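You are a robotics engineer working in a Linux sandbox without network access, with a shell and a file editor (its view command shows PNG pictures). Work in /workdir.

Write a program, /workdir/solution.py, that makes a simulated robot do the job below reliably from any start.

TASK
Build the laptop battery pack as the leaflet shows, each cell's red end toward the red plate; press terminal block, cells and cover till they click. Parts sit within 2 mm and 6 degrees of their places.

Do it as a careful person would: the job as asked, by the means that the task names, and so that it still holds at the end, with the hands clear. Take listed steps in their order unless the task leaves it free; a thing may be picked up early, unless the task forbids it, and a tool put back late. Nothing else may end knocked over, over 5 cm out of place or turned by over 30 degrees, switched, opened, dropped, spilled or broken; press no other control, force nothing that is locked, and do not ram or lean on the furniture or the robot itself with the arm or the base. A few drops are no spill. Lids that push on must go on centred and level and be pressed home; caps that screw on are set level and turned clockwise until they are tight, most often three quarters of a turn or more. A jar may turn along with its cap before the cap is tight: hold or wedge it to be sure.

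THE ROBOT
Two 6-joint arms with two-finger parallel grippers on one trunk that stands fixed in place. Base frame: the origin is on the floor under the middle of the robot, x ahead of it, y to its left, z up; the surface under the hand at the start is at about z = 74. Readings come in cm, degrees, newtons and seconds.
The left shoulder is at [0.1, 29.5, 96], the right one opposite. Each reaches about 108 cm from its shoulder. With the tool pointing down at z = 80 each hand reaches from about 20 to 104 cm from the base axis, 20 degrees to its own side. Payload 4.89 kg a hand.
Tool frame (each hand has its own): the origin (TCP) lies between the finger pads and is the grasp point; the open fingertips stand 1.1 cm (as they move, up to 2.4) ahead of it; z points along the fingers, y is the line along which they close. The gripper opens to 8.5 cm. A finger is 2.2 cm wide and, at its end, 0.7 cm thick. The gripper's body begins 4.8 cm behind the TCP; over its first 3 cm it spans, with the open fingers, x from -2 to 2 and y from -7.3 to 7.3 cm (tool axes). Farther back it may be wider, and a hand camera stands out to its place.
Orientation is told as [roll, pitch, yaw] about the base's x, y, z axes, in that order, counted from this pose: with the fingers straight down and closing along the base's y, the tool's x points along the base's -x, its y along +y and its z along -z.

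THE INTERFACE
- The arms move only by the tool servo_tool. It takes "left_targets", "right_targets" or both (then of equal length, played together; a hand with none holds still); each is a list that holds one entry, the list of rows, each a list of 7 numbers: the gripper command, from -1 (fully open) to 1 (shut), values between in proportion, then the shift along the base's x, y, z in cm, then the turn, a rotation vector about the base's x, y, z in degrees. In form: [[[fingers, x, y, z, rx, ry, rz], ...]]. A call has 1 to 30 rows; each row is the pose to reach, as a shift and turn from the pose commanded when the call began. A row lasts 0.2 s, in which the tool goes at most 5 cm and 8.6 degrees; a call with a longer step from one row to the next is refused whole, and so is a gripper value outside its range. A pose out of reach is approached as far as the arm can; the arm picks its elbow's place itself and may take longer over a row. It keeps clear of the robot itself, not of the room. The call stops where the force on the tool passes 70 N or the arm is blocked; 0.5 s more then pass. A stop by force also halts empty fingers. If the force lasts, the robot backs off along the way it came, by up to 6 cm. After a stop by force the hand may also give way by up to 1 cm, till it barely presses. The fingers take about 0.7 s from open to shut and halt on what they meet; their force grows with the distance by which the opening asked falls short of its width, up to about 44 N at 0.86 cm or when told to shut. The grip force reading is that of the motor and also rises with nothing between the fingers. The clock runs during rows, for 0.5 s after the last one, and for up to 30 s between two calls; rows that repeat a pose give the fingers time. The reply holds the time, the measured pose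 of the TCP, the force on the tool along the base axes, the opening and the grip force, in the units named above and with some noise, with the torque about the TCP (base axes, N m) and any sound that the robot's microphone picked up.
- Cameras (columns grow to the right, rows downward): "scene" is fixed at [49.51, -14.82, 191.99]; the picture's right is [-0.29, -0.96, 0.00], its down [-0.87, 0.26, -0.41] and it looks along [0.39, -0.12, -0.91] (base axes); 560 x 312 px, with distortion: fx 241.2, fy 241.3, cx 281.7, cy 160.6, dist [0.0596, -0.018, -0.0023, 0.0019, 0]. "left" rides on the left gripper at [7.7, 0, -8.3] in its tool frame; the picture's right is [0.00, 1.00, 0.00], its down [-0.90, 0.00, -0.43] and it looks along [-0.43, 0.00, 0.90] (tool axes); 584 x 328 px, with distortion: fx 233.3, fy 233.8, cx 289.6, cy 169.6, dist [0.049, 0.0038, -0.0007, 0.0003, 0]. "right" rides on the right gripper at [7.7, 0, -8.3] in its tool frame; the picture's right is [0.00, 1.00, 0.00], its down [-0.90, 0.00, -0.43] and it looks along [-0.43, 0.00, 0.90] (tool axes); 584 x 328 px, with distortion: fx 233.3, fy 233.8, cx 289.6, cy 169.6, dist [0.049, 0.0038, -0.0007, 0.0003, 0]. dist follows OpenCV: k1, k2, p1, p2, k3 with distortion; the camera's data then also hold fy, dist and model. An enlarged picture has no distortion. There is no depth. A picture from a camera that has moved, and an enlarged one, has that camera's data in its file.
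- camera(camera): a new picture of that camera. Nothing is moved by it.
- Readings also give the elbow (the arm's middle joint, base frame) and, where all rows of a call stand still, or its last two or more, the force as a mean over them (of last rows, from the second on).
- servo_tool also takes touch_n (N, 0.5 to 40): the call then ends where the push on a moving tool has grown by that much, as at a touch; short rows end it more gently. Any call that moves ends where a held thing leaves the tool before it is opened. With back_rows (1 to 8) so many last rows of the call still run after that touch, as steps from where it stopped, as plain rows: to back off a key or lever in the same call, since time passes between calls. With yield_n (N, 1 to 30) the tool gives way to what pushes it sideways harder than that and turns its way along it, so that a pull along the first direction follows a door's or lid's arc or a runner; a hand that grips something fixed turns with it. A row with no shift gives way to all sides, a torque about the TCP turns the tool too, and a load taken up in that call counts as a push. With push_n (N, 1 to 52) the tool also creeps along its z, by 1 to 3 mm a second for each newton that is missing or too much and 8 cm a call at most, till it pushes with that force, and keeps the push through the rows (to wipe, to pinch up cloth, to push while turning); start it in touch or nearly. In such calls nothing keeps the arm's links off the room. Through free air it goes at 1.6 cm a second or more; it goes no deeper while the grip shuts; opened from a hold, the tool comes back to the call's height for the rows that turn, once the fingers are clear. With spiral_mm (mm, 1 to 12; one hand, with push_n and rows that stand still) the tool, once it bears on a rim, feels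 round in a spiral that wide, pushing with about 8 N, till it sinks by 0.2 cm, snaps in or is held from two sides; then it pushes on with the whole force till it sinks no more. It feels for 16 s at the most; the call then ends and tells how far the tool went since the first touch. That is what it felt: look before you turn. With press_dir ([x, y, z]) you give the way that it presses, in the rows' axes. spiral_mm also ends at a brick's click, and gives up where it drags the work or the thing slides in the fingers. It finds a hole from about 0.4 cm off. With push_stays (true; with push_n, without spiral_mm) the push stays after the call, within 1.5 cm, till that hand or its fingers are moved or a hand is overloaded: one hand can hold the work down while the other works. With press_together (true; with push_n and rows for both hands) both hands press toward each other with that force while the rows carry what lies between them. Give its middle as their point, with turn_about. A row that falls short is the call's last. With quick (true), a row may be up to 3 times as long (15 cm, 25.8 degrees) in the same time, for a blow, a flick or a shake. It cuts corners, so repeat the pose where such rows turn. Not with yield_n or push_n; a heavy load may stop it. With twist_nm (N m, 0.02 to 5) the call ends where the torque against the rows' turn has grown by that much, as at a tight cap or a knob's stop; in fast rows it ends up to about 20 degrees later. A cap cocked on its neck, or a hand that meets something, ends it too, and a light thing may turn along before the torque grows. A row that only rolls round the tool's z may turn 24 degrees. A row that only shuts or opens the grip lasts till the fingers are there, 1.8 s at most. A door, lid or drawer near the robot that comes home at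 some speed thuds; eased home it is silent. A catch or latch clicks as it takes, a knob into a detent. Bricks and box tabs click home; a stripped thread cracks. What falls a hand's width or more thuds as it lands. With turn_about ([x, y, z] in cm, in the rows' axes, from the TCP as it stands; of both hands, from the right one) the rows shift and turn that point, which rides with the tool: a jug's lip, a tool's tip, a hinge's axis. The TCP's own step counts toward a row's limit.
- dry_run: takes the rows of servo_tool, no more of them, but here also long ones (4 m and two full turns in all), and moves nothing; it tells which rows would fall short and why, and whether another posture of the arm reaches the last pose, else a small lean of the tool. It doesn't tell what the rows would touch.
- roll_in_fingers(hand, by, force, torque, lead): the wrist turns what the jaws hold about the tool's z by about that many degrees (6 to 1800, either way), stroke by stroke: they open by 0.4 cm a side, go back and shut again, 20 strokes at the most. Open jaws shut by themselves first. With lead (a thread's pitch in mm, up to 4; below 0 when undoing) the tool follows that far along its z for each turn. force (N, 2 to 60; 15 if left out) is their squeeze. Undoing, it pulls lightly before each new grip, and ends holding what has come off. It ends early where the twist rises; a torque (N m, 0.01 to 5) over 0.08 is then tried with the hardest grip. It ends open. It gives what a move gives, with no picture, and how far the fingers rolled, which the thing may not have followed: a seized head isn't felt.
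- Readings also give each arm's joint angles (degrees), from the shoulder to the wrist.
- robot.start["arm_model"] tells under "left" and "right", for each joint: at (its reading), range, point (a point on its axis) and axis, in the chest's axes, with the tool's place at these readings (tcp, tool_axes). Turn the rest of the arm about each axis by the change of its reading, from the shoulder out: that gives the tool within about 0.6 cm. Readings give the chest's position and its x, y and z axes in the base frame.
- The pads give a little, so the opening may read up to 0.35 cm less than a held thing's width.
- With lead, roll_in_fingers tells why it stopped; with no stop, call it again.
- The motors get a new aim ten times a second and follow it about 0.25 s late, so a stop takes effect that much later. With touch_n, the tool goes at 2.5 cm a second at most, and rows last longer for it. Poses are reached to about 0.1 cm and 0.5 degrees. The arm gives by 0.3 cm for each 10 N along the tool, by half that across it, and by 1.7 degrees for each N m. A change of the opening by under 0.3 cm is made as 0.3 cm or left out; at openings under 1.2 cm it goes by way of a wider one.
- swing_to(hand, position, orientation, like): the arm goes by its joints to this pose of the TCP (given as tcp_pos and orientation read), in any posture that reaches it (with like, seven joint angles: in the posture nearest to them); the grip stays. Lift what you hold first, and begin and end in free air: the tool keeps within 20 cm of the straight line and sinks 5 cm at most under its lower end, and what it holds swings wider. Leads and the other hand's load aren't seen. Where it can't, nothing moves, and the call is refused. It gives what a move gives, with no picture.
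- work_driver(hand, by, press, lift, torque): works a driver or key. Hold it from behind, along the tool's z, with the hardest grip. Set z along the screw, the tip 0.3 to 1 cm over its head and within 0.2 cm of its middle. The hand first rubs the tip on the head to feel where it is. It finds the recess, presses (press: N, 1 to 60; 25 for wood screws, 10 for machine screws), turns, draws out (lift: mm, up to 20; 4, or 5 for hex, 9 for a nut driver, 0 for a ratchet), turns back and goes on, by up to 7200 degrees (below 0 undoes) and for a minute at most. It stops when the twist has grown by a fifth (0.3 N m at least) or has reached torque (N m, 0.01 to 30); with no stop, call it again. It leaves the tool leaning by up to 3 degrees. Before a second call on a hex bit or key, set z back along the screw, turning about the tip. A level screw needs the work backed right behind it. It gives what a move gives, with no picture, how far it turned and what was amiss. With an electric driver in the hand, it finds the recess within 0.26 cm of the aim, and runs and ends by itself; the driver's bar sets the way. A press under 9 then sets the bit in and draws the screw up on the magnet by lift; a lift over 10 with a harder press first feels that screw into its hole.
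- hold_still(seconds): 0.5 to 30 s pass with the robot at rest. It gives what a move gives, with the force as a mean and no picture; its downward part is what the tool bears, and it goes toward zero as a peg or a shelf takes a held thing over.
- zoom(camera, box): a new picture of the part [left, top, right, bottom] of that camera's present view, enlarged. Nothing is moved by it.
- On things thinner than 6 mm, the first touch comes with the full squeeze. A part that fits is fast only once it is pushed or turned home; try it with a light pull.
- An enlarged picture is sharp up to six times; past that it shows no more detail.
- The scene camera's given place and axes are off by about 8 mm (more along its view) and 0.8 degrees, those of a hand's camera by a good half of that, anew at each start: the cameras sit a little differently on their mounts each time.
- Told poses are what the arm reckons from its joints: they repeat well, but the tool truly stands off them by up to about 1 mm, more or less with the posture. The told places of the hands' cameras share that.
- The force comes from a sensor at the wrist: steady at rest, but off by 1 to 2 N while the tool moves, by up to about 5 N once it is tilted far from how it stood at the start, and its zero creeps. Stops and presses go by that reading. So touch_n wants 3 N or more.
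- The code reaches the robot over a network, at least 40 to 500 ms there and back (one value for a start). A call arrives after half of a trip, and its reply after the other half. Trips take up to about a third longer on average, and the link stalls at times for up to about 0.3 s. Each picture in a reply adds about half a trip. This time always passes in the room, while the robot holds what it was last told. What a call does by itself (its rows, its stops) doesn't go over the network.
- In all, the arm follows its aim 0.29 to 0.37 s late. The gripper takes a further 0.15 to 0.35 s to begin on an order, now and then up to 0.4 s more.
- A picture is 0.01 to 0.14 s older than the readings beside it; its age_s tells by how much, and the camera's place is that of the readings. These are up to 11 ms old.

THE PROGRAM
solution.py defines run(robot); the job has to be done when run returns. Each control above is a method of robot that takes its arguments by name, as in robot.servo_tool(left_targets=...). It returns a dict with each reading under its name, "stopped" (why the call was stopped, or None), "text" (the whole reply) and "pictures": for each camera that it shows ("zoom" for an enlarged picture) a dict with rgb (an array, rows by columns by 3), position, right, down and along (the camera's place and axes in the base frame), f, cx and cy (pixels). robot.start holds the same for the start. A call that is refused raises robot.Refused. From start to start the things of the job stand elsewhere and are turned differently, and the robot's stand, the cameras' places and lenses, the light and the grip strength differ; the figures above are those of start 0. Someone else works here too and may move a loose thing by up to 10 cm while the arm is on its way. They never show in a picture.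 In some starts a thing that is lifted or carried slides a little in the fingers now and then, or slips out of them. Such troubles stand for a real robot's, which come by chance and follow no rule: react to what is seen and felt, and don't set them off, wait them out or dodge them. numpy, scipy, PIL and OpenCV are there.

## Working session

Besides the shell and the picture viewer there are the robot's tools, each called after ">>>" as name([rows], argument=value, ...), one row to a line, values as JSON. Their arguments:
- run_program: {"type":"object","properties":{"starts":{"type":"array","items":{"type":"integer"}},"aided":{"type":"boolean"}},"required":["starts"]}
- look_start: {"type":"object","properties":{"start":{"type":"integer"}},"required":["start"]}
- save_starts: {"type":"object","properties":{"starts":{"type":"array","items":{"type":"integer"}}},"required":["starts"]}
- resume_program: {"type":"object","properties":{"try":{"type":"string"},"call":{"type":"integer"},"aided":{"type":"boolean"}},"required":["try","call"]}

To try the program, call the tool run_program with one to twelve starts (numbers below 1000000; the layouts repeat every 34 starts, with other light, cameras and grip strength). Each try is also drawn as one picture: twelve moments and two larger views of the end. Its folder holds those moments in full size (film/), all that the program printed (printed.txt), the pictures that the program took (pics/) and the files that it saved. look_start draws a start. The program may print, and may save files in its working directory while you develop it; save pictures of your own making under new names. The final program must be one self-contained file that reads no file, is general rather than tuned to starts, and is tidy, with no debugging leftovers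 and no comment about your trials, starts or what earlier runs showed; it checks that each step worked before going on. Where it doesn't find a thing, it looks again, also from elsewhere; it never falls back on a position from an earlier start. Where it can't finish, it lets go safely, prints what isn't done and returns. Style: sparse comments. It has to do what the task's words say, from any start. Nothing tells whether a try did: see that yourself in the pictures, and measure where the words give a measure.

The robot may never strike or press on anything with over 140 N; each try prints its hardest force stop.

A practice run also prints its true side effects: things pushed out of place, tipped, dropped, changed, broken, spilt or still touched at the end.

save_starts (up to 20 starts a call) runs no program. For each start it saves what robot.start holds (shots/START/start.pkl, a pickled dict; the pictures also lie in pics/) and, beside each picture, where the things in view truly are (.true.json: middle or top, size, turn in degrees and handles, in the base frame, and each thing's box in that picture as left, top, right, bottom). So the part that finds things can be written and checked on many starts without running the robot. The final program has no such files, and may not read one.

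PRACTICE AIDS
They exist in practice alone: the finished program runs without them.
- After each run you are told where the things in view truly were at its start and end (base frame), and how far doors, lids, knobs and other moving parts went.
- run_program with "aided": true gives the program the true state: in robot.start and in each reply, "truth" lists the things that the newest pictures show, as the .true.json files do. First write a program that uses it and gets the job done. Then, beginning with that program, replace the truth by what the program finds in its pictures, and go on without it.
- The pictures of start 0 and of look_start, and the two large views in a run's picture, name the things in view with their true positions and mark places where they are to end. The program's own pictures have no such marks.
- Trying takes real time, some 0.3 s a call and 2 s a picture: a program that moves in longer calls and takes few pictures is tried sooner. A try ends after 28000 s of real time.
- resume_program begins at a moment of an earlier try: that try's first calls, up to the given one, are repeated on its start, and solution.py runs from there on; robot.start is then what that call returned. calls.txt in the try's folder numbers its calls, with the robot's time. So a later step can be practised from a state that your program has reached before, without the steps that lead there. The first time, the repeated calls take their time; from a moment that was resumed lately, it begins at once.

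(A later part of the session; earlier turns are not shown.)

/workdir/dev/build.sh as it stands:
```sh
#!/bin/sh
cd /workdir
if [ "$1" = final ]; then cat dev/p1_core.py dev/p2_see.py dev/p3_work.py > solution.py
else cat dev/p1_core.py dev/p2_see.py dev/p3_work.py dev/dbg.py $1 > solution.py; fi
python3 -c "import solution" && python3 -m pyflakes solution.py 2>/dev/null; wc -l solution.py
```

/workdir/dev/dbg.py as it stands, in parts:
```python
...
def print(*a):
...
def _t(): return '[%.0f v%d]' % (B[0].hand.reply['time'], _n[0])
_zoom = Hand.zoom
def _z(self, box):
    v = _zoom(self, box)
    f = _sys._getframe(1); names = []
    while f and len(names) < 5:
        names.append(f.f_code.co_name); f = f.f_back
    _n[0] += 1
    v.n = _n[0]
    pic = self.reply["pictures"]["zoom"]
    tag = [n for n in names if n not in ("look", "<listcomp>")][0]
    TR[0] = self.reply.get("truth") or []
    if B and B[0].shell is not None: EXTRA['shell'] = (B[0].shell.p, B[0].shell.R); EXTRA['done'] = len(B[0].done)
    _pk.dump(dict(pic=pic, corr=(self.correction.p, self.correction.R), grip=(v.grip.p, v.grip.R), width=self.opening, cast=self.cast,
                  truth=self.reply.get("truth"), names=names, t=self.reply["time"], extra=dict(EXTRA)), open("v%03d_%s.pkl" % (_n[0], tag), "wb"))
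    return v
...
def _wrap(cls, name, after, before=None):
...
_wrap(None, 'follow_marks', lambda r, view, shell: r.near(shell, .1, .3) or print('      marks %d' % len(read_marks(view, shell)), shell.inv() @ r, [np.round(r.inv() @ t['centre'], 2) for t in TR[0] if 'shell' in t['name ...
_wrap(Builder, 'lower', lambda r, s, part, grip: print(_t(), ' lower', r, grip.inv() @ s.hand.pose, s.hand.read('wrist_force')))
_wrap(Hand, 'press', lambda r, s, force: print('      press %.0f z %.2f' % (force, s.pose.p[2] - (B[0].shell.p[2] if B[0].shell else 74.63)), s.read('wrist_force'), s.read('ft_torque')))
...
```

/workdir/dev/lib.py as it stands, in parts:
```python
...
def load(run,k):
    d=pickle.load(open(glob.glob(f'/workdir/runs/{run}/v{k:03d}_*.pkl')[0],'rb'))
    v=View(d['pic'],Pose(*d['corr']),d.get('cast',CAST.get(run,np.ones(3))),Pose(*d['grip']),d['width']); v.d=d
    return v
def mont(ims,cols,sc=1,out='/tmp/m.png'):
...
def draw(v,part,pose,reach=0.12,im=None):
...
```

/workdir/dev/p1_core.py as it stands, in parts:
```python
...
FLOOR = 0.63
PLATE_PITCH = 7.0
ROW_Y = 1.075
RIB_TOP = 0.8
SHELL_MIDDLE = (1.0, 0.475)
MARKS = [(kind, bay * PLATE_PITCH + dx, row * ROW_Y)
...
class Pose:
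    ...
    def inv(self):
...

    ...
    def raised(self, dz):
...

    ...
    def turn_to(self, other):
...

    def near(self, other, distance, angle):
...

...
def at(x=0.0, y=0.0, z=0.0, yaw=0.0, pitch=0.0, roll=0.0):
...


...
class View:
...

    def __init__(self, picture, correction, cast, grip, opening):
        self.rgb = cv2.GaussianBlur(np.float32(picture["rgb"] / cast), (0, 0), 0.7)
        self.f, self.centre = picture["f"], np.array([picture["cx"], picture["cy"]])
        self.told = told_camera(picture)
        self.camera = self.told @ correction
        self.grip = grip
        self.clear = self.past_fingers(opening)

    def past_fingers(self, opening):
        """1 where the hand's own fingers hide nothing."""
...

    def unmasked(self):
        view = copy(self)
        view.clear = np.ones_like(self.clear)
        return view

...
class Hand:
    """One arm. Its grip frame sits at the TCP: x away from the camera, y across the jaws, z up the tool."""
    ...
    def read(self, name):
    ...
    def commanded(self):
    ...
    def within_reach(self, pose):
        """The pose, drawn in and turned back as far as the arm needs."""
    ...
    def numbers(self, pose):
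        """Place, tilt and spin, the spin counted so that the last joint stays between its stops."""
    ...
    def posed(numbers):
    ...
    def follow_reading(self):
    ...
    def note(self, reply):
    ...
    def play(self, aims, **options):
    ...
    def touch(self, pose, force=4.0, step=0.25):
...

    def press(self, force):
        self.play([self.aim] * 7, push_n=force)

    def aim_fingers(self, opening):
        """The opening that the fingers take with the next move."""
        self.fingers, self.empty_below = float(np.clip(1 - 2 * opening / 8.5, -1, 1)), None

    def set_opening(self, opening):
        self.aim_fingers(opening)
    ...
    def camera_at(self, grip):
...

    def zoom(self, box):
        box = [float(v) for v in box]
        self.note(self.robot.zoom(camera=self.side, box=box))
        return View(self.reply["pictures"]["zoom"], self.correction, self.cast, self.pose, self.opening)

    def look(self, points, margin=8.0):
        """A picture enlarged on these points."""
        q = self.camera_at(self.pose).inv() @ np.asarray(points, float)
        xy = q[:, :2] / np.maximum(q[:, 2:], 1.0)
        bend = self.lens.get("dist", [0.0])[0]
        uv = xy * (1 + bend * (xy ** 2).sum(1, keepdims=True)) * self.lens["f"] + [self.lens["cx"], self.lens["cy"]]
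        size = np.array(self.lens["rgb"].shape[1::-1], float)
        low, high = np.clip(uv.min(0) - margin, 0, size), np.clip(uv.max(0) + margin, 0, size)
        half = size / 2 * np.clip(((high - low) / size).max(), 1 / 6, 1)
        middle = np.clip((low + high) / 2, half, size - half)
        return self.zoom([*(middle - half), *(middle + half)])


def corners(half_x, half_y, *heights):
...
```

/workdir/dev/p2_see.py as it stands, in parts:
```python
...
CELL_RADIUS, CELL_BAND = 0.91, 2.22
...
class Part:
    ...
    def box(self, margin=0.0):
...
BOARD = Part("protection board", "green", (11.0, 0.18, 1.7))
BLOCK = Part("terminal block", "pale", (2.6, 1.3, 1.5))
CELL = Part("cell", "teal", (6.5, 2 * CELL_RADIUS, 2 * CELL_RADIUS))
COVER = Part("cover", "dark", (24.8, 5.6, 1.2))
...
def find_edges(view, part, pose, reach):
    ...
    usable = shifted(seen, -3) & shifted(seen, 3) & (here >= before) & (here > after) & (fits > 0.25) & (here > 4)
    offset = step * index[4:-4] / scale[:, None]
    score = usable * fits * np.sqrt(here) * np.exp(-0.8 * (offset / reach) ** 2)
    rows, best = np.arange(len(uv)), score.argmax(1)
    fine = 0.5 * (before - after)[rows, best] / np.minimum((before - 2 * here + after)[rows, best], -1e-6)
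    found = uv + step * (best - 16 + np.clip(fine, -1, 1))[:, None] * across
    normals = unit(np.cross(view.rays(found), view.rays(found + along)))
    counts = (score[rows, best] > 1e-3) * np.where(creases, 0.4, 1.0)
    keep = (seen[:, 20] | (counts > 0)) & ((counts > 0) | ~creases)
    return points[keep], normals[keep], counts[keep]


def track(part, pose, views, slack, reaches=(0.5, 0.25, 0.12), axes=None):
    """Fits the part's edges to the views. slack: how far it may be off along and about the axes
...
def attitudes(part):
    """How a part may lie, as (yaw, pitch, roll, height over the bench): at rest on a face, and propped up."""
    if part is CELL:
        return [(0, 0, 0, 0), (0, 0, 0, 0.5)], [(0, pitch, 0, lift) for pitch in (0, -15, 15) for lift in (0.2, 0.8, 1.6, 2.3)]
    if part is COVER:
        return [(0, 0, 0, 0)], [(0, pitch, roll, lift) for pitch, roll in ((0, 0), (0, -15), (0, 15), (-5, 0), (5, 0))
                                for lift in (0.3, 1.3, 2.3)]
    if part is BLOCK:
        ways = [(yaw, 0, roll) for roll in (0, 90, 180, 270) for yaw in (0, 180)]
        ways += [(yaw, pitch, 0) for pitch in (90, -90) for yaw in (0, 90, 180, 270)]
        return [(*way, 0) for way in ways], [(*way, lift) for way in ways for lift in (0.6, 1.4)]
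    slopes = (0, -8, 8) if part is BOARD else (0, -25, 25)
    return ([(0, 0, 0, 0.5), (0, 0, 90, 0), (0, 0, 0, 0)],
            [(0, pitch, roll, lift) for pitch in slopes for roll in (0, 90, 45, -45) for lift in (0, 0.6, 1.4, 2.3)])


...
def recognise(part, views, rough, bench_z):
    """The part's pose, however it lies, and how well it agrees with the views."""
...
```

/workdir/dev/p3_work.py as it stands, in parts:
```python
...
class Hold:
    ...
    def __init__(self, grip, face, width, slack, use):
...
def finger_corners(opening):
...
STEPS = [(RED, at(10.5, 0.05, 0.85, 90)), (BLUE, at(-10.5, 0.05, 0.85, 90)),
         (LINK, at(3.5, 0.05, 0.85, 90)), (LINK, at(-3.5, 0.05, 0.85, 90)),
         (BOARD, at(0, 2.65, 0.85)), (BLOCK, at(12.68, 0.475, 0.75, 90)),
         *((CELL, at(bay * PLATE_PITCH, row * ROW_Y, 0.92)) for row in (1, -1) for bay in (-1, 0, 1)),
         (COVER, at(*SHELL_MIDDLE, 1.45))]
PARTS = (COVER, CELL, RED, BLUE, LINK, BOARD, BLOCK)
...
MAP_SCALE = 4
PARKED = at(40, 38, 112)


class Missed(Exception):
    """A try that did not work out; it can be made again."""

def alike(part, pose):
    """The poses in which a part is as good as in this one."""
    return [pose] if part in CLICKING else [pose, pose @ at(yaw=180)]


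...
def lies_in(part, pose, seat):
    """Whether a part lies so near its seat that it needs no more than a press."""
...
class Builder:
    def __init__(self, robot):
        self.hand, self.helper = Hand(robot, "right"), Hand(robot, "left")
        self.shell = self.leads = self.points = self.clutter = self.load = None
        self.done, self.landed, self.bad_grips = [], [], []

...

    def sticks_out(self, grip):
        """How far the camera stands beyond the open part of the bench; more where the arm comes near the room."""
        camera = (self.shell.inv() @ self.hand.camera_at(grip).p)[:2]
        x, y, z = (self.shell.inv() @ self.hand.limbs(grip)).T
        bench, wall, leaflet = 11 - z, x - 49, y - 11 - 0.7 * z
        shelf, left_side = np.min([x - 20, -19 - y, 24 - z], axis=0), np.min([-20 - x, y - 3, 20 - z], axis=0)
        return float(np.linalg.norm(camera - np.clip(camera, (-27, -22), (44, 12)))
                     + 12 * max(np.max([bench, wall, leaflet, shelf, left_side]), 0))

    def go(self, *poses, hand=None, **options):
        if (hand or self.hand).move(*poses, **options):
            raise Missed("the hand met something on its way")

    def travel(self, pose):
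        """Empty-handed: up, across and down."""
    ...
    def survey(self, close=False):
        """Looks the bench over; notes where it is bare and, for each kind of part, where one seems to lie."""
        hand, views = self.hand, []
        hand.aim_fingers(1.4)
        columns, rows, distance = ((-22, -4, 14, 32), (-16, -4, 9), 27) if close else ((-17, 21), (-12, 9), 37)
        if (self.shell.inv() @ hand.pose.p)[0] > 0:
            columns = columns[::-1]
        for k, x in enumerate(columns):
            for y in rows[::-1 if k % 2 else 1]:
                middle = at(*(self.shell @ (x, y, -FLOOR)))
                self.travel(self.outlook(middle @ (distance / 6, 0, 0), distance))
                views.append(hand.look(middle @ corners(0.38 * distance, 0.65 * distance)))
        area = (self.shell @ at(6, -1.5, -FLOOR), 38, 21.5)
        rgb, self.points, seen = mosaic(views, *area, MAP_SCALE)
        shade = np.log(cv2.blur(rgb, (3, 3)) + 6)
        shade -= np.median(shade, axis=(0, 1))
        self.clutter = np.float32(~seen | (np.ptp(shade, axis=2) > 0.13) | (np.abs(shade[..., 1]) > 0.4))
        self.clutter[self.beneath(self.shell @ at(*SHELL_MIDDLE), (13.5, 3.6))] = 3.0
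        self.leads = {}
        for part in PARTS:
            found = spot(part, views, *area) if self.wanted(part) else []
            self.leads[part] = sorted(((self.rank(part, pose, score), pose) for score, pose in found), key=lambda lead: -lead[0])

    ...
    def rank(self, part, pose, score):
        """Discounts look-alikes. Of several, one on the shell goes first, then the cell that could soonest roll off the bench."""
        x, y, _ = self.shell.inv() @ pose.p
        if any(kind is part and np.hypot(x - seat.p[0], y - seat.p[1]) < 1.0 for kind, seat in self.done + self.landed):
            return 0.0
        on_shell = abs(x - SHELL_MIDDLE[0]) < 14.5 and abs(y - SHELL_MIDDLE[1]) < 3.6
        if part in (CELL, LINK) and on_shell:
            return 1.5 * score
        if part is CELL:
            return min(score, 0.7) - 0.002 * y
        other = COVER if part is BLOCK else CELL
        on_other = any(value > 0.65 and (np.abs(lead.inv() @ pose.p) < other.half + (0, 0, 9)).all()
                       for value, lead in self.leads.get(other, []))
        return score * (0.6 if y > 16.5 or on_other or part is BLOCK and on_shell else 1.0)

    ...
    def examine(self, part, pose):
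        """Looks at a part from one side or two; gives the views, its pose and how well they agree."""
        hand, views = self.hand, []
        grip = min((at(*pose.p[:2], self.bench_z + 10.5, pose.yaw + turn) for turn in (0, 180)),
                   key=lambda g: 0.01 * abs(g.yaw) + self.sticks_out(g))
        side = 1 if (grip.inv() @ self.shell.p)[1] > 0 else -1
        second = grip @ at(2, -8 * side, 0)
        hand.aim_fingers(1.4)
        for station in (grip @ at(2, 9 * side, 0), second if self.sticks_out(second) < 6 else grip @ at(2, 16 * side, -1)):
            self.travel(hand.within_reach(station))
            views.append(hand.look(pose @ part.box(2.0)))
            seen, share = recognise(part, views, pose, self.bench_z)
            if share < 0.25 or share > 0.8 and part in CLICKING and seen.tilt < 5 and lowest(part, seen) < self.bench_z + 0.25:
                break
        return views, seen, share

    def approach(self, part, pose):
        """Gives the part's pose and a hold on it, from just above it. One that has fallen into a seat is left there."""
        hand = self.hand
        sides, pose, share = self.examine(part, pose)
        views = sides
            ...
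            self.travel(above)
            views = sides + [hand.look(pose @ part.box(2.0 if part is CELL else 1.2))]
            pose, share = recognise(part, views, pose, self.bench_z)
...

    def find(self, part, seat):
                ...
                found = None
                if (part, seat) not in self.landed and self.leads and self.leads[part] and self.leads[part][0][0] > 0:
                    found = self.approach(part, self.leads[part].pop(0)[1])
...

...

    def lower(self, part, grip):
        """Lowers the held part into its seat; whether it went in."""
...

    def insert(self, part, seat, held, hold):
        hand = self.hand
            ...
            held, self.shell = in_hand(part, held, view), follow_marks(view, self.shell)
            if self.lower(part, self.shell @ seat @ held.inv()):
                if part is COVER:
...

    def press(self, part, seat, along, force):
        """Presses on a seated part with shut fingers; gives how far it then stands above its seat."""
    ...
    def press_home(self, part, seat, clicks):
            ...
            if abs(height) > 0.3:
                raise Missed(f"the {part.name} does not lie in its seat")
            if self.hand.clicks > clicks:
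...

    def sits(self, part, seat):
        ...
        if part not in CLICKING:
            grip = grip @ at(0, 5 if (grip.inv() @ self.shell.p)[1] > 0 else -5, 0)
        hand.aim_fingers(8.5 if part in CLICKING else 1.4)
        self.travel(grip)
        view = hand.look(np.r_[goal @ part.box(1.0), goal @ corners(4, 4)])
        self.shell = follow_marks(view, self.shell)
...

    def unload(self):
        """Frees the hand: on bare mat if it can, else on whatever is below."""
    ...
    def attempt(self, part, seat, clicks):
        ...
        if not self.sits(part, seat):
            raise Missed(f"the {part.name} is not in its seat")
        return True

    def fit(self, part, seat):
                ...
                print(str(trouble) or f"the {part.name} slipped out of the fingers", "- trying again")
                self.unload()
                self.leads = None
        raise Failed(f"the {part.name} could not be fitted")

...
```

View /tmp/m.png

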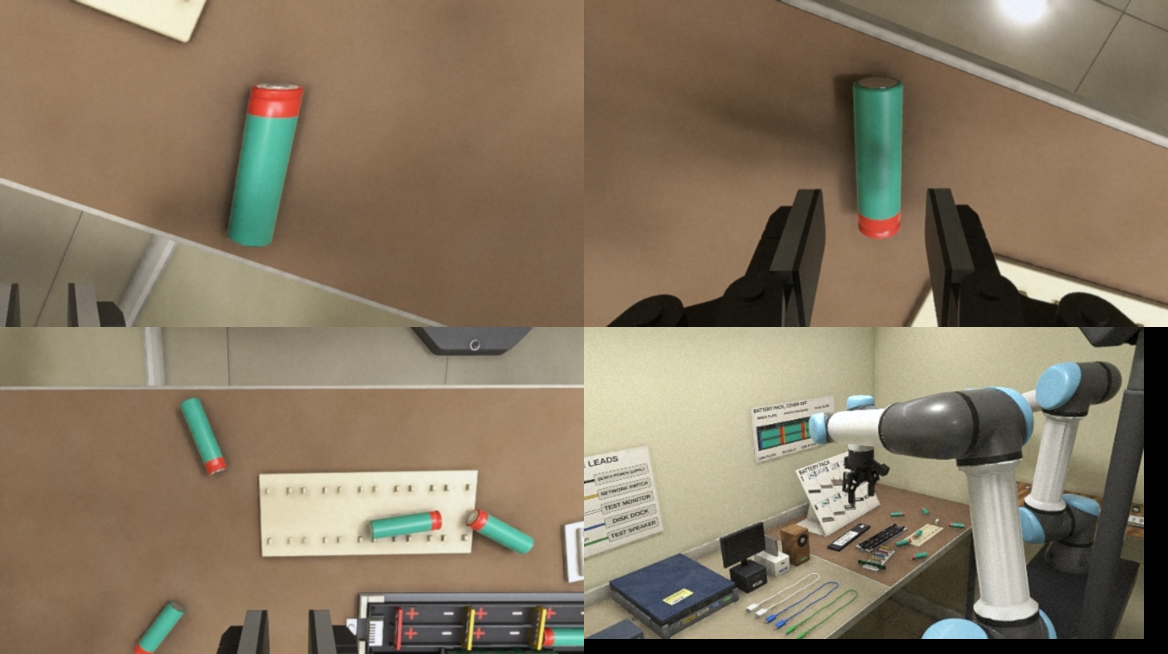

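```bash
cd /workdir && cat > solution.py <<'E'
import numpy as np
def run(robot):
    f = 1 - 2 * 3.22 / 8.5
    s = robot.start
    print(s.get("right_tcp_pos"), s.get("right_wrist_force"))
    for k in range(12):
        r = robot.servo_tool(right_targets=[[[f, 0, 0, -0.28, 0, 0, 0]] * 3])
        print(r["right_tcp_pos"], r["right_wrist_force"], r["right_ft_torque"])
        if np.linalg.norm(r["right_wrist_force"]) > 15: break
E
```

```text
(no output)
```

>>> resume_program(try="018_start6", call=294)

```text
start 6: the program ran to its end; ended at 489 s after 7 calls; force stops 0; side effects: none; picture: runs/019_start6/film.png
truly, at the start (base frame, cm): blue minus plate middle [63.1, -13.0, 75.4], turned -78.0 degrees; yellow link plate middle [64.5, -19.2, 75.4], turned -78.0 degrees; yellow link plate middle [62.5, -9.8, 75.4], turned -78.0 degrees; red plus plate middle [63.8, -16.1, 75.4], turned -78.0 degrees; protection board middle [61.8, -6.7, 75.3], turned 12.0 degrees; white terminal block middle [62.5, -54.8, 74.7], turned 14.0 degrees; lithium cell middle [80.7, -50.8, 74.9], turned -133.0 degrees; lithium cell middle [52.2, -22.8, 74.9], turned 63.0 degrees; lithium cell middle [62.5, -28.2, 75.2], turned -116.0 degrees; lithium cell middle [61.8, -37.3, 75.4], turned 98.0 degrees; lithium cell middle [72.5, -61.7, 74.9], turned -39.0 degrees; lithium cell middle [53.7, -56.1, 74.9], turned 21.0 degrees; battery pack cover middle [83.7, -20.3, 74.6], turned -81.0 degrees; cell cradle middle [60.8, -40.7, 74.5], turned -89.0 degrees; slotted parts stand middle [63.1, -13.0, 74.5], turned -78.0 degrees; battery pack shell middle [72.5, -28.0, 75.2], turned -90.0 degrees
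truly, at the end (base frame, cm): blue minus plate middle [72.0, -16.5, 75.5], turned -90.0 degrees; yellow link plate middle [72.0, -30.5, 75.5], turned -90.0 degrees; yellow link plate middle [72.0, -23.5, 75.5], turned -90.0 degrees; red plus plate middle [72.0, -37.5, 75.5], turned -90.0 degrees; protection board middle [74.6, -27.0, 75.5], turned 90.0 degrees; lithium cell middle [80.7, -50.8, 74.9], turned -133.0 degrees; lithium cell middle [73.0, -20.0, 75.6], turned -90.0 degrees; lithium cell middle [62.5, -28.2, 75.2], turned -116.0 degrees; lithium cell middle [61.8, -37.3, 75.4], turned 98.0 degrees; lithium cell middle [72.5, -61.7, 74.9], turned -39.0 degrees; lithium cell middle [53.7, -56.1, 74.9], turned 21.0 degrees; battery pack cover middle [83.7, -20.3, 74.6], turned -81.0 degrees; cell cradle middle [60.8, -40.7, 74.5], turned -89.0 degrees; battery pack shell middle [72.4, -28.0, 75.2], turned -90.0 degrees; slotted parts stand middle [63.1, -13.0, 74.5], turned -78.0 degrees
[53.82, -56.14, 80.73] [4.0, 1.6, 3.9]
[53.86, -56.14, 80.48] [5.4, 1.0, 5.1] [-0.24, 0.92, 0.03]
[53.89, -56.14, 80.25] [6.0, 0.9, 5.9] [-0.23, 1.01, 0.1]
[53.83, -56.13, 80.07] [6.6, 0.7, 8.9] [-0.27, 1.41, 0.09]
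[53.88, -56.12, 79.78] [7.4, -0.1, 10.0] [-0.21, 1.57, 0.17]
[53.89, -56.11, 79.53] [8.6, 1.0, 10.3] [-0.3, 1.75, 0.14]
[53.92, -56.09, 79.31] [9.3, 0.4, 11.2] [-0.3, 1.96, 0.19]
[53.94, -56.1, 79.11] [9.5, 0.9, 11.8] [-0.38, 2.08, 0.21]
```

```bash
cd /workdir && python3 - <<'E'
p='dev/p1_core.py'; s=open(p).read()
s=s.replace('''    def __init__(self, picture, correction, cast, grip, opening):
''','''    def __init__(self, picture, correction, cast, grip, opening, shell=None):
''')
s=s.replace('''        self.grip = grip
        self.clear = self.past_fingers(opening)
''','''        self.grip, self.shell = grip, shell
        self.clear = self.past_fingers(opening)
''')
s=s.replace('''    def unmasked(self):''','''    def sunk(self, points):
        """Which of these points lie down between the shell's walls, where they may be hidden."""
        if self.shell is None:
            return np.zeros(len(points), bool)
        return (np.abs(self.shell.inv() @ points - (*SHELL_MIDDLE, 0)) < (12.4, 2.8, RIB_TOP)).all(1)

    def unmasked(self):''')
s=s.replace('''    def zoom(self, box):
''','''    def zoom(self, box, shell=None):
''')
s=s.replace("self.pose, self.opening)\n\n    def look(self, points, margin=8.0):","self.pose, self.opening, shell)\n\n    def look(self, points, shell=None):")
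s=s.replace("np.clip(uv.min(0) - margin, 0, size), np.clip(uv.max(0) + margin, 0, size)","np.clip(uv.min(0) - 8, 0, size), np.clip(uv.max(0) + 8, 0, size)")
s=s.replace("return self.zoom([*(middle - half), *(middle + half)])","return self.zoom([*(middle - half), *(middle + half)], shell)")
s=s.replace('''    def press(self, force):
        self.play([self.aim] * 7, push_n=force)
''','''    def press(self, force):
        self.play([self.aim] * 7, push_n=force)

    def load_at(self, pose):
        """Goes to a pose close by and gives the upward force on the tool there."""
        self.play([self.numbers(pose)] * 3)
        return self.read("wrist_force")[2]
''')
open(p,'w').write(s)

p='dev/p2_see.py'; s=open(p).read()
s=s.replace('''    keep = (seen[:, 20] | (counts > 0)) & ((counts > 0) | ~creases)
''','''    keep = (counts > 0) | seen[:, 20] & ~creases & ~view.sunk(pose @ points)
''')
s=s.replace('''        return [(0, 0, 0, 0), (0, 0, 0, 0.5)], [(0, pitch, 0, lift) for pitch in (0, -15, 15) for lift in (0.2, 0.8, 1.6, 2.3)]
''','''        return [(0, 0, 0, 0), (0, 0, 0, 0.5)], list(product((0, 180), (0, -15, 15), (0,), (0.2, 0.8, 1.6, 2.3)))
''')
open(p,'w').write(s)

p='dev/p3_work.py'; s=open(p).read()
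old=s[s.index("    def sticks_out(self"):s.index("    def go(self")]
new='''    def intrudes(self, grip):
        """How far the hand or the arm comes into the space kept clear round the wall, leaflet, shelf and bench-top boxes."""
        hand, limbs = grip @ HAND_POINTS, self.hand.limbs(grip)
        x, y, z = (self.shell.inv() @ np.r_[hand, limbs]).T
        shelf, boxes = np.min([x - 28.5, -27 - y, 15.5 - z], axis=0), np.min([-28 - x, y - 11, 12 - z], axis=0)
        depth = np.max([x - 57, y - 19 - 0.7 * z, shelf, boxes], axis=0) + np.repeat([4.0, 8.0], [len(hand), len(limbs)])
        return max(depth.max(), 11 - z[len(hand):].min(), 0)

    def sticks_out(self, grip):
        """How far the camera stands beyond the open part of the bench; much more where anything intrudes."""
        camera = (self.shell.inv() @ self.hand.camera_at(grip).p)[:2]
        return float(np.linalg.norm(camera - np.clip(camera, (-27, -22), (44, 12))) + 12 * self.intrudes(grip))

'''
s=s.replace(old,new)
s=s.replace('''PARKED = at(40, 38, 112)
''','''PARKED = at(40, 38, 112)
HAND_POINTS = [(-8, 0, 9), (0, -4.5, 6), (0, 4.5, 6), (0, 0, 1)]
''')
s=s.replace('''def alike(part, pose):''','''class Unseated(Missed):
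    """The part was let go at its seat but does not sit in it."""


def alike(part, pose):''')
s=s.replace('''        self.shell = self.leads = self.points = self.clutter = self.load = None
''','''        self.shell = self.points = self.clutter = self.load = None
        self.leads = {part: [] for part in PARTS}
''')
s=s.replace('''        self.leads = {}
        for part in PARTS:
''','''        for part in PARTS:
''')
s=s.replace("for value, lead in self.leads.get(other, []))","for value, lead in self.leads[other])")
old=s[s.index("        grip = min((at(*pose.p[:2], self.bench_z + 10.5"):s.index("            seen, share = recognise(part, views, pose, self.bench_z)")]
new='''        side = np.sign(at(yaw=pose.yaw).R[:, 1] @ (self.shell.p - pose.p)) or 1.0
        grips = [[at(*pose.p[:2], self.bench_z + 10.5, pose.yaw) @ at(0, y * side, 0, turn) @ at(2) for y in (9, -8, 16)]
                 for turn in (0, 180)]
        first, second, spare = min(grips, key=lambda g: 0.01 * abs(g[0].yaw) + self.sticks_out(g[0]))
        hand.aim_fingers(1.4)
        for station in (first, spare if self.intrudes(second) else second):
            self.travel(hand.within_reach(station))
            views.append(hand.look(pose @ part.box(2.0), self.shell))
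'''
s=s.replace(old,new)
s=s.replace("views = sides + [hand.look(pose @ part.box(2.0 if part is CELL else 1.2))]","views = sides + [hand.look(pose @ part.box(2.0 if part is CELL else 1.2), self.shell)]")
s=s.replace("view = hand.look(np.r_[goal @ part.box(1.0), goal @ corners(4, 4)])","view = hand.look(np.r_[goal @ part.box(1.0), goal @ corners(4, 4)], self.shell)")
s=s.replace("self.landed and self.leads and self.leads[part] and","self.landed and self.leads[part] and")
old=s[s.index("    def lower(self"):s.index("    def insert(self")]
new='''    def feel_in(self, grip, rim, depth):
        """Lowers the held part past the rim of its seat in small steps; whether nothing bore it on the way."""
        free = self.hand.load_at(grip.raised(rim + 0.4))
        for height in np.linspace(rim + 0.15, depth, int((rim + 0.15 - depth) / 0.11) + 1):
            if self.hand.load_at(grip.raised(height)) - free > 2.2:
                self.go(grip.raised(rim + 0.5))
                return False
        return True

    def lower(self, part, grip, along):
        """Lowers the held part into its seat; whether it went in. Cells and block fit tightly along their length."""
        hand = self.hand
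        rim, depth = (1.7, 0.0) if part is CELL else (RIB_TOP, 0.3)
        if part is CELL:
            depth = np.clip(self.shell.p[2] + 1.85 - (grip @ finger_corners(2 * CELL_RADIUS))[:, 2].min(), 0, 1.25)
        hand.follow_reading()
        self.go(grip.raised(hand.aim[2] - grip.p[2]), grip.raised(rim + 0.6), step=1.5)
        if part in (CELL, BLOCK):
            for shift in (0, -0.05, 0.05, -0.11, 0.11, -0.17, 0.17, -0.24, 0.24):
                if self.feel_in(Pose(grip.p + shift * along, grip.R), rim, depth):
                    break
            else:
                return False
            if part is BLOCK:
                hand.touch(hand.commanded.raised(-0.3), 3.0, 0.15)
            return True
        allowed = 0.55 if part is COVER else 0.3
        hand.touch(grip.raised(-0.3))
        if hand.pose.p[2] - grip.p[2] > allowed:
            hand.play([hand.aim] * 3, push_n=9.0, spiral_mm=3.0)
        return hand.pose.p[2] - grip.p[2] < allowed

'''
s=s.replace(old,new)
s=s.replace("if self.lower(part, self.shell @ seat @ held.inv()):","if self.lower(part, self.shell @ seat @ held.inv(), self.shell.R @ seat.R[:, 0]):")
s=s.replace('''raise Missed(f"the {part.name} does not lie in its seat")''','''raise Unseated(f"the {part.name} does not lie in its seat")''')
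s=s.replace('''raise Missed(f"the {part.name} is not in its seat")''','''raise Unseated(f"the {part.name} is not in its seat")''')
s=s.replace('''                self.unload()
                self.leads = None
''','''                self.unload()
                self.leads[part] = [(1.0, self.shell @ seat)] if isinstance(trouble, Unseated) else []
''')
open(p,'w').write(s)

p='dev/dbg.py'; s=open(p).read()
s=s.replace("def _z(self, box):\n    v = _zoom(self, box)","def _z(self, box, *a):\n    v = _zoom(self, box, *a)")
s=s.replace("lambda r, s, part, grip: print(_t(), ' lower'","lambda r, s, part, grip, *a: print(_t(), ' lower'")
s+='''_wrap(Builder, 'feel_in', lambda r, s, grip, *a: r or print(_t(), ' feel_in miss'))
_wrap(Hand, 'touch', lambda r, s, pose, *a: r and s.pose.p[2] - pose.p[2] > 0.9 and print(_t(), ' ! early touch %.2f' % (s.pose.p[2] - pose.p[2]), s.read('wrist_force'), s.read('ft_torque')))
_pl = Hand.play
def _play(self, aims, **o):
    r = _pl(self, aims, **o)
    if not o and not r and not self.holding and np.linalg.norm(self.read('wrist_force')) > 5 and self.pose.tilt < 20: print('      ! force', self.side, self.read('wrist_force'), self.read('ft_torque'), self.pose)
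    return r
Hand.play = _play
'''
open(p,'w').write(s)
E
sed -i "s/Pose(\*d\['grip'\]),d\['width'\]); v.d=d/Pose(*d['grip']),d['width'],Pose(*d['extra']['shell']) if 'shell' in d['extra'] else None); v.d=d/" dev/lib.py
cat > /tmp/a.py <<'E'
exec(open('/workdir/dev/lib.py').read())
from multiprocessing import Pool
def one(f):
    run,k=f.split('/')[-2],int(f.split('/')[-1][1:4])
    v=load(run,k); e=v.d['extra']; part,seat=STEPS[e['done']]; goal=v.shell@seat
    pose, share = track(part, goal, [v], (0.1, 0.1, 0.03, 1, 0.3, 1), (0.25, 0.12))
    up=track(part, goal.raised(-0.8), [v], (0.1, 0.1, 0.03, 1, 0.3, 1), (0.25, 0.12))
    r=recognise(part,[v],goal,v.shell.p[2]-FLOOR)
    return part.name,share,np.linalg.norm(pose.p-goal.p),np.linalg.norm(goal.turn_to(pose)),up[1]*up[0].near(goal.raised(-0.8),.3,8),r[1],lies_in(part,r[0],goal)
fs=sorted(glob.glob('/workdir/runs/01[58]_*/v*_sits.pkl'))
R=Pool(4).map(one,fs)
for n in dict.fromkeys(r[0] for r in R):
    a=np.array([r[1:] for r in R if r[0]==n],float)
    print(n,len(a),'share min/med',a[:,0].min().round(2),np.median(a[:,0]).round(2),'off max',a[:,1].max().round(2),a[:,2].max().round(1),'| wrong max',a[:,3].max().round(2),'| rec min',a[:,4].min().round(2),'lies',a[:,5].mean().round(2))
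V=[load('015_start19',k) for k in (55,56)]
S=V[0].shell
for rough in (Pose(*V[0].d['extra']['rough']), S@STEPS[7][1]):
    for n in (1,2):
        p,s=recognise(CELL,V[:n],rough,S.p[2]-FLOOR); print(S.inv()@p,round(s,2))
E
python3 /tmp/a.py
```

```text
plus plate 13 share min/med 0.83 0.89 off max 0.15 1.0 | wrong max 0.74 | rec min 0.87 lies 0.77
minus plate 13 share min/med 0.65 0.75 off max 0.11 0.5 | wrong max 0.53 | rec min 0.73 lies 0.0
link plate 26 share min/med 0.77 0.88 off max 0.13 1.0 | wrong max 0.72 | rec min 0.83 lies 0.58
protection board 13 share min/med 0.45 0.64 off max 0.15 2.3 | wrong max 0.76 | rec min 0.68 lies 0.15
terminal block 13 share min/med 0.57 0.98 off max 0.13 1.1 | wrong max 0.92 | rec min 1.04 lies 0.69
cell 77 share min/med 0.57 0.81 off max 0.16 1.3 | wrong max 0.7 | rec min 0.7 lies 0.9
cover 12 share min/med 0.7 0.79 off max 0.18 0.6 | wrong max 0.5 | rec min 0.69 lies 1.0
(35.58 -7.88 0.28 | 0.0 0.0 101.9) -1.0
(35.58 -7.85 0.28 | 0.0 0.0 101.9) -1.0
(0.08 1.05 1.76 | -0.0 -16.4 -0.3) 0.75
(0.06 1.05 1.75 | 0.0 -15.9 0.2) 0.79
```

```bash
cd /workdir && cat > /tmp/a.py <<'E'
exec(open('/workdir/dev/lib.py').read())
ims=[]
for run in ('018_start10','015_start19','015_start7','018_start6'):
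  for f in sorted(glob.glob(f'/workdir/runs/{run}/v*_sits.pkl'))[4:5]:
    v=load(run,int(f.split('/')[-1][1:4])); part,seat=STEPS[v.d['extra']['done']]; goal=v.shell@seat
    pose, share = track(part, goal, [v], (0.1, 0.1, 0.03, 1, 0.3, 1), (0.25, 0.12))
    print(run,share,goal.inv()@pose, v.shell.inv()@v.camera.p)
    im=draw(v,part,pose); ims.append(cv2.resize(im[:,190:400],None,fx=1.5,fy=1.5))
mont(ims,4)
E
python3 /tmp/a.py
```

```text
018_start10 0.4461538461538462 (-0.04 0.05 0.00 | -0.1 0.1 -0.4) [-7.42 -2.49 18.07]
015_start19 0.4931506849315068 (0.07 0.05 -0.00 | -0.3 -0.1 -0.1) [ 7.65 -2.41 17.06]
015_start7 0.8157894736842105 (0.03 0.09 0.01 | 0.8 -0.0 -0.2) [-7.74 -2.52 17.08]
018_start6 0.5652173913043478 (-0.00 0.04 0.00 | 0.1 -0.0 -0.1) [ 7.38 -2.56 17.04]
```

View /tmp/m.png

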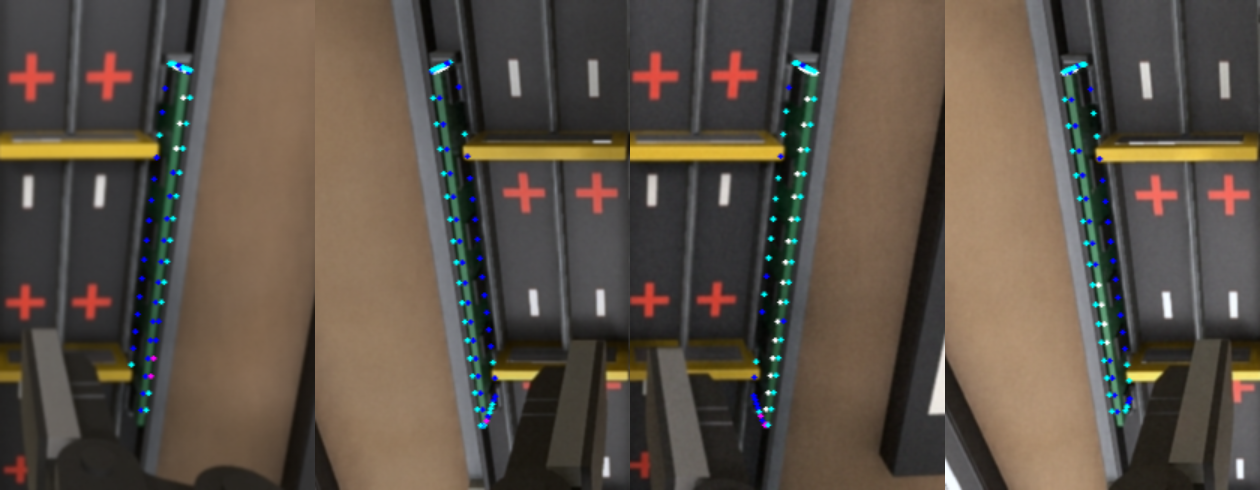

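```bash
cd /workdir && python3 - <<'E'
p='dev/p1_core.py'; s=open(p).read()
old=s[s.index("    def sunk(self"):s.index("    def unmasked")]
s=s.replace(old,'''    def sunk(self, points):
        """Which of these points are hidden down in the board's channel."""
        if self.shell is None:
            return np.zeros(len(points), bool)
        return (np.abs(self.shell.inv() @ points - (0, CHANNEL_Y, 0)) < (6.0, 0.4, RIB_TOP)).all(1)

''')
s=s.replace("ROW_Y = 1.075\n","ROW_Y = 1.075\nCHANNEL_Y = 2.65\n")
open(p,'w').write(s)
p='dev/p2_see.py'; s=open(p).read()
s=s.replace("keep = (counts > 0) | seen[:, 20] & ~creases & ~view.sunk(pose @ points)","keep = ((counts > 0) | seen[:, 20] & ~creases) & ~view.sunk(pose @ points)")
open(p,'w').write(s)
p='dev/p3_work.py'; s=open(p).read()
s=s.replace("(BOARD, at(0, 2.65, 0.85))","(BOARD, at(0, CHANNEL_Y, 0.85))")
s=s.replace("grip = grip @ at(0, 5 if (grip.inv() @ self.shell.p)[1] > 0 else -5, 0)","grip = grip @ at(0, 8 if (grip.inv() @ self.shell.p)[1] > 0 else -8, 0)")
open(p,'w').write(s)
E
cat > /tmp/a.py <<'E'
exec(open('/workdir/dev/lib.py').read())
o=[]
for d in sorted(glob.glob('/workdir/runs/01[58]_*')):
  for f in sorted(glob.glob(f'{d}/v*_sits.pkl'))[4:5]:
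    v=load(d.split('/')[-1],int(f.split('/')[-1][1:4])); part,seat=STEPS[v.d['extra']['done']]; goal=v.shell@seat
    pose, share = track(part, goal, [v], (0.1, 0.1, 0.03, 1, 0.3, 1), (0.25, 0.12))
    o.append((share,np.linalg.norm(pose.p-goal.p)))
print(np.array(o).T)
E
python3 /tmp/a.py; cat dev/x_drop.py; awk '/===== 9 /{p=1} /===== 10 /{p=0} p' runs/018_start6/log.txt | grep -v PROBE | cut -c1-130 | head -30
```

```text
[[0.65 0.59 0.61 0.84 0.62 0.58 0.85 0.66 0.72 0.88 0.73 0.65 0.63]
 [0.05 0.06 0.08 0.1  0.11 0.14 0.08 0.05 0.09 0.12 0.01 0.04 0.09]]

STEPS[:] = [STEPS[k] for k in (0, 2, 4, 5)]
_dropped = []
_insert = Builder.insert
def _ins(self, part, seat, held, hold):
    if part in _dropped: return _insert(self, part, seat, held, hold)
    _dropped.append(part)
    hand = self.hand
    now = hand.commanded @ held
    place, _ = self.free_spot(6, 4, 0.1 * np.linalg.norm(self.points - now.p, axis=2))
    rng = np.random.default_rng(int(abs(hand.pose.p.sum()) * 100))
    goal = Pose(place + (0, 0, 3.5), turned((0, 0, rng.uniform(-40, 40))) @ now.R)
    self.carry(part, held, goal)
    tilt = at(roll=35) if part is not BLOCK else [at(roll=45), at(roll=-45)][rng.integers(2)]
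    self.go(goal @ tilt @ held.inv())
    hand.set_opening(4.5)
    raise Dropped
Builder.insert = _ins
[720 v69] ===== 9 cell
[724 v70]  rec1 (34.65 0.54 0.24 | 0.0 0.7 50.7) 0.94 true-est [-0.03 -0.07 -0.09] yaw 0.5 tilt 0
[727 v71]  rec2 (34.68 0.54 0.20 | 0.0 0.4 51.0) 0.93 true-est [-0.05 -0.05 -0.05] yaw 0.2 tilt 0
[727 v71]  hold (0.00 0.00 2.14 | 0.0 0.0 0.0) open 3.22 fit yaw -39
[734 v71]  taken 1.84
      route [35.  0.] [27. -6.] [-7. -6.] [-7. -1.]
      ! [736] stopped in row 8 (right hand): the held thing left the tool; the commanded pose is now the measured one []
the cell slipped out of the fingers - trying again
[748 v75] survey cove:0.96,0.42 cell:1.33,0.71,0.70,0.68 plus: minu: link: prot: term:
[756 v76]  rec1 (-1.03 0.50 1.87 | 0.0 -3.1 -178.3) 0.67 true-est [-1.08 -0.42 -0.97] yaw 178.5 tilt 8
[758 v77]  rec2 (-1.15 1.05 0.85 | 0.0 -0.4 -179.9) 0.54 true-est [-1.13  0.1   0.  ] yaw -179.9 tilt 8
[763 v78]  rec1 (27.40 -5.79 0.22 | 0.0 0.7 49.8) 0.94 true-est [-0.05 -0.05 -0.07] yaw 0.4 tilt 7
[765 v79]  rec2 (27.41 -5.78 0.24 | 0.0 0.6 50.0) 0.93 true-est [-0.06 -0.04 -0.09] yaw 0.2 tilt 7
[765 v79]  hold (0.00 0.00 2.14 | 0.0 0.0 0.0) open 3.22 fit yaw -40
[772 v79]  taken 1.84
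      route [27. -6.] [28. -6.] [-7. -6.] [-7. -1.]
[778 v80]  inhand (-0.02 0.05 -0.01 | 0.0 0.0 0.1) true-est [-0.02 -0.09 -0.03] yaw 0.0 tilt 8
[781 v80]  lower True (-0.02 -0.00 1.30 | 0.1 -0.0 -0.3) [ 0.2 -0.1  0.2]
      ! [791]  ['heard: snap']
      press 26 z 4.04 [-6.2 -1.5 26.1] [-0.04  0.28  0.  ]
[792 v80]  pressed -0.18
[793 v81]  sits True (0.01 0.03 -0.01 | 0.0 0.2 -0.2) 0.87 true-est [ 0.04 -0.03 -0.07] yaw 0.2 tilt 5
```

```bash
cd /workdir && cat > dev/x_rand.py <<'E'


_st = dict(rng=None, left=None, n={})
_grasp = Hand.grasp
def _g(self, *a):
    r = _grasp(self, *a)
    if _st['rng'] is None: _st['rng'] = np.random.default_rng(int(abs(B[0].shell.p.sum()) * 1e4))
    k = len(B[0].done)
    _st['left'] = None
    if r and self.side == 'right' and not B[0].helper.holding and _st['n'].get(k, 0) < 1 and _st['rng'].random() < (0.75 if k < 6 or k == 12 else 0.4):
        _st['left'] = _st['rng'].uniform(6, 48)
    return r
Hand.grasp = _g
_p2 = Hand.play
def _pd(self, aims, **o):
    if self.side == 'right' and self.holding and _st['left'] is not None:
        if _st['left'] < len(aims) and not o:
            k = max(int(_st['left']), 0); _st['left'] = None
            step = len(B[0].done); _st['n'][step] = _st['n'].get(step, 0) + 1
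            aims = (aims + [aims[-1]] * 5)[:k + 5][:30]
            start = self.commanded
            f = float(np.clip(1 - 2 * (max(self.opening, 0.7) + 0.7) / 8.5, -1, 1))
            rows = [[float(v) for v in (self.fingers if i < k - 2 else f, *(a[:3] - start.p), *start.turn_to(self.posed(a)))] for i, a in enumerate(aims)]
            self.note(self.robot.servo_tool(right_targets=[rows]))
            self.follow_reading(); self.fingers, self.empty_below = f, None
            print(_t(), ' ! FORCED DROP at', B[0].shell.inv() @ self.posed(aims[min(k + 1, len(aims) - 1)]))
            raise Dropped
        _st['left'] -= len(aims) + 2.5
    return _p2(self, aims, **o)
Hand.play = _pd
E
dev/build.sh dev/x_rand.py
```

```text
1526 solution.py
```

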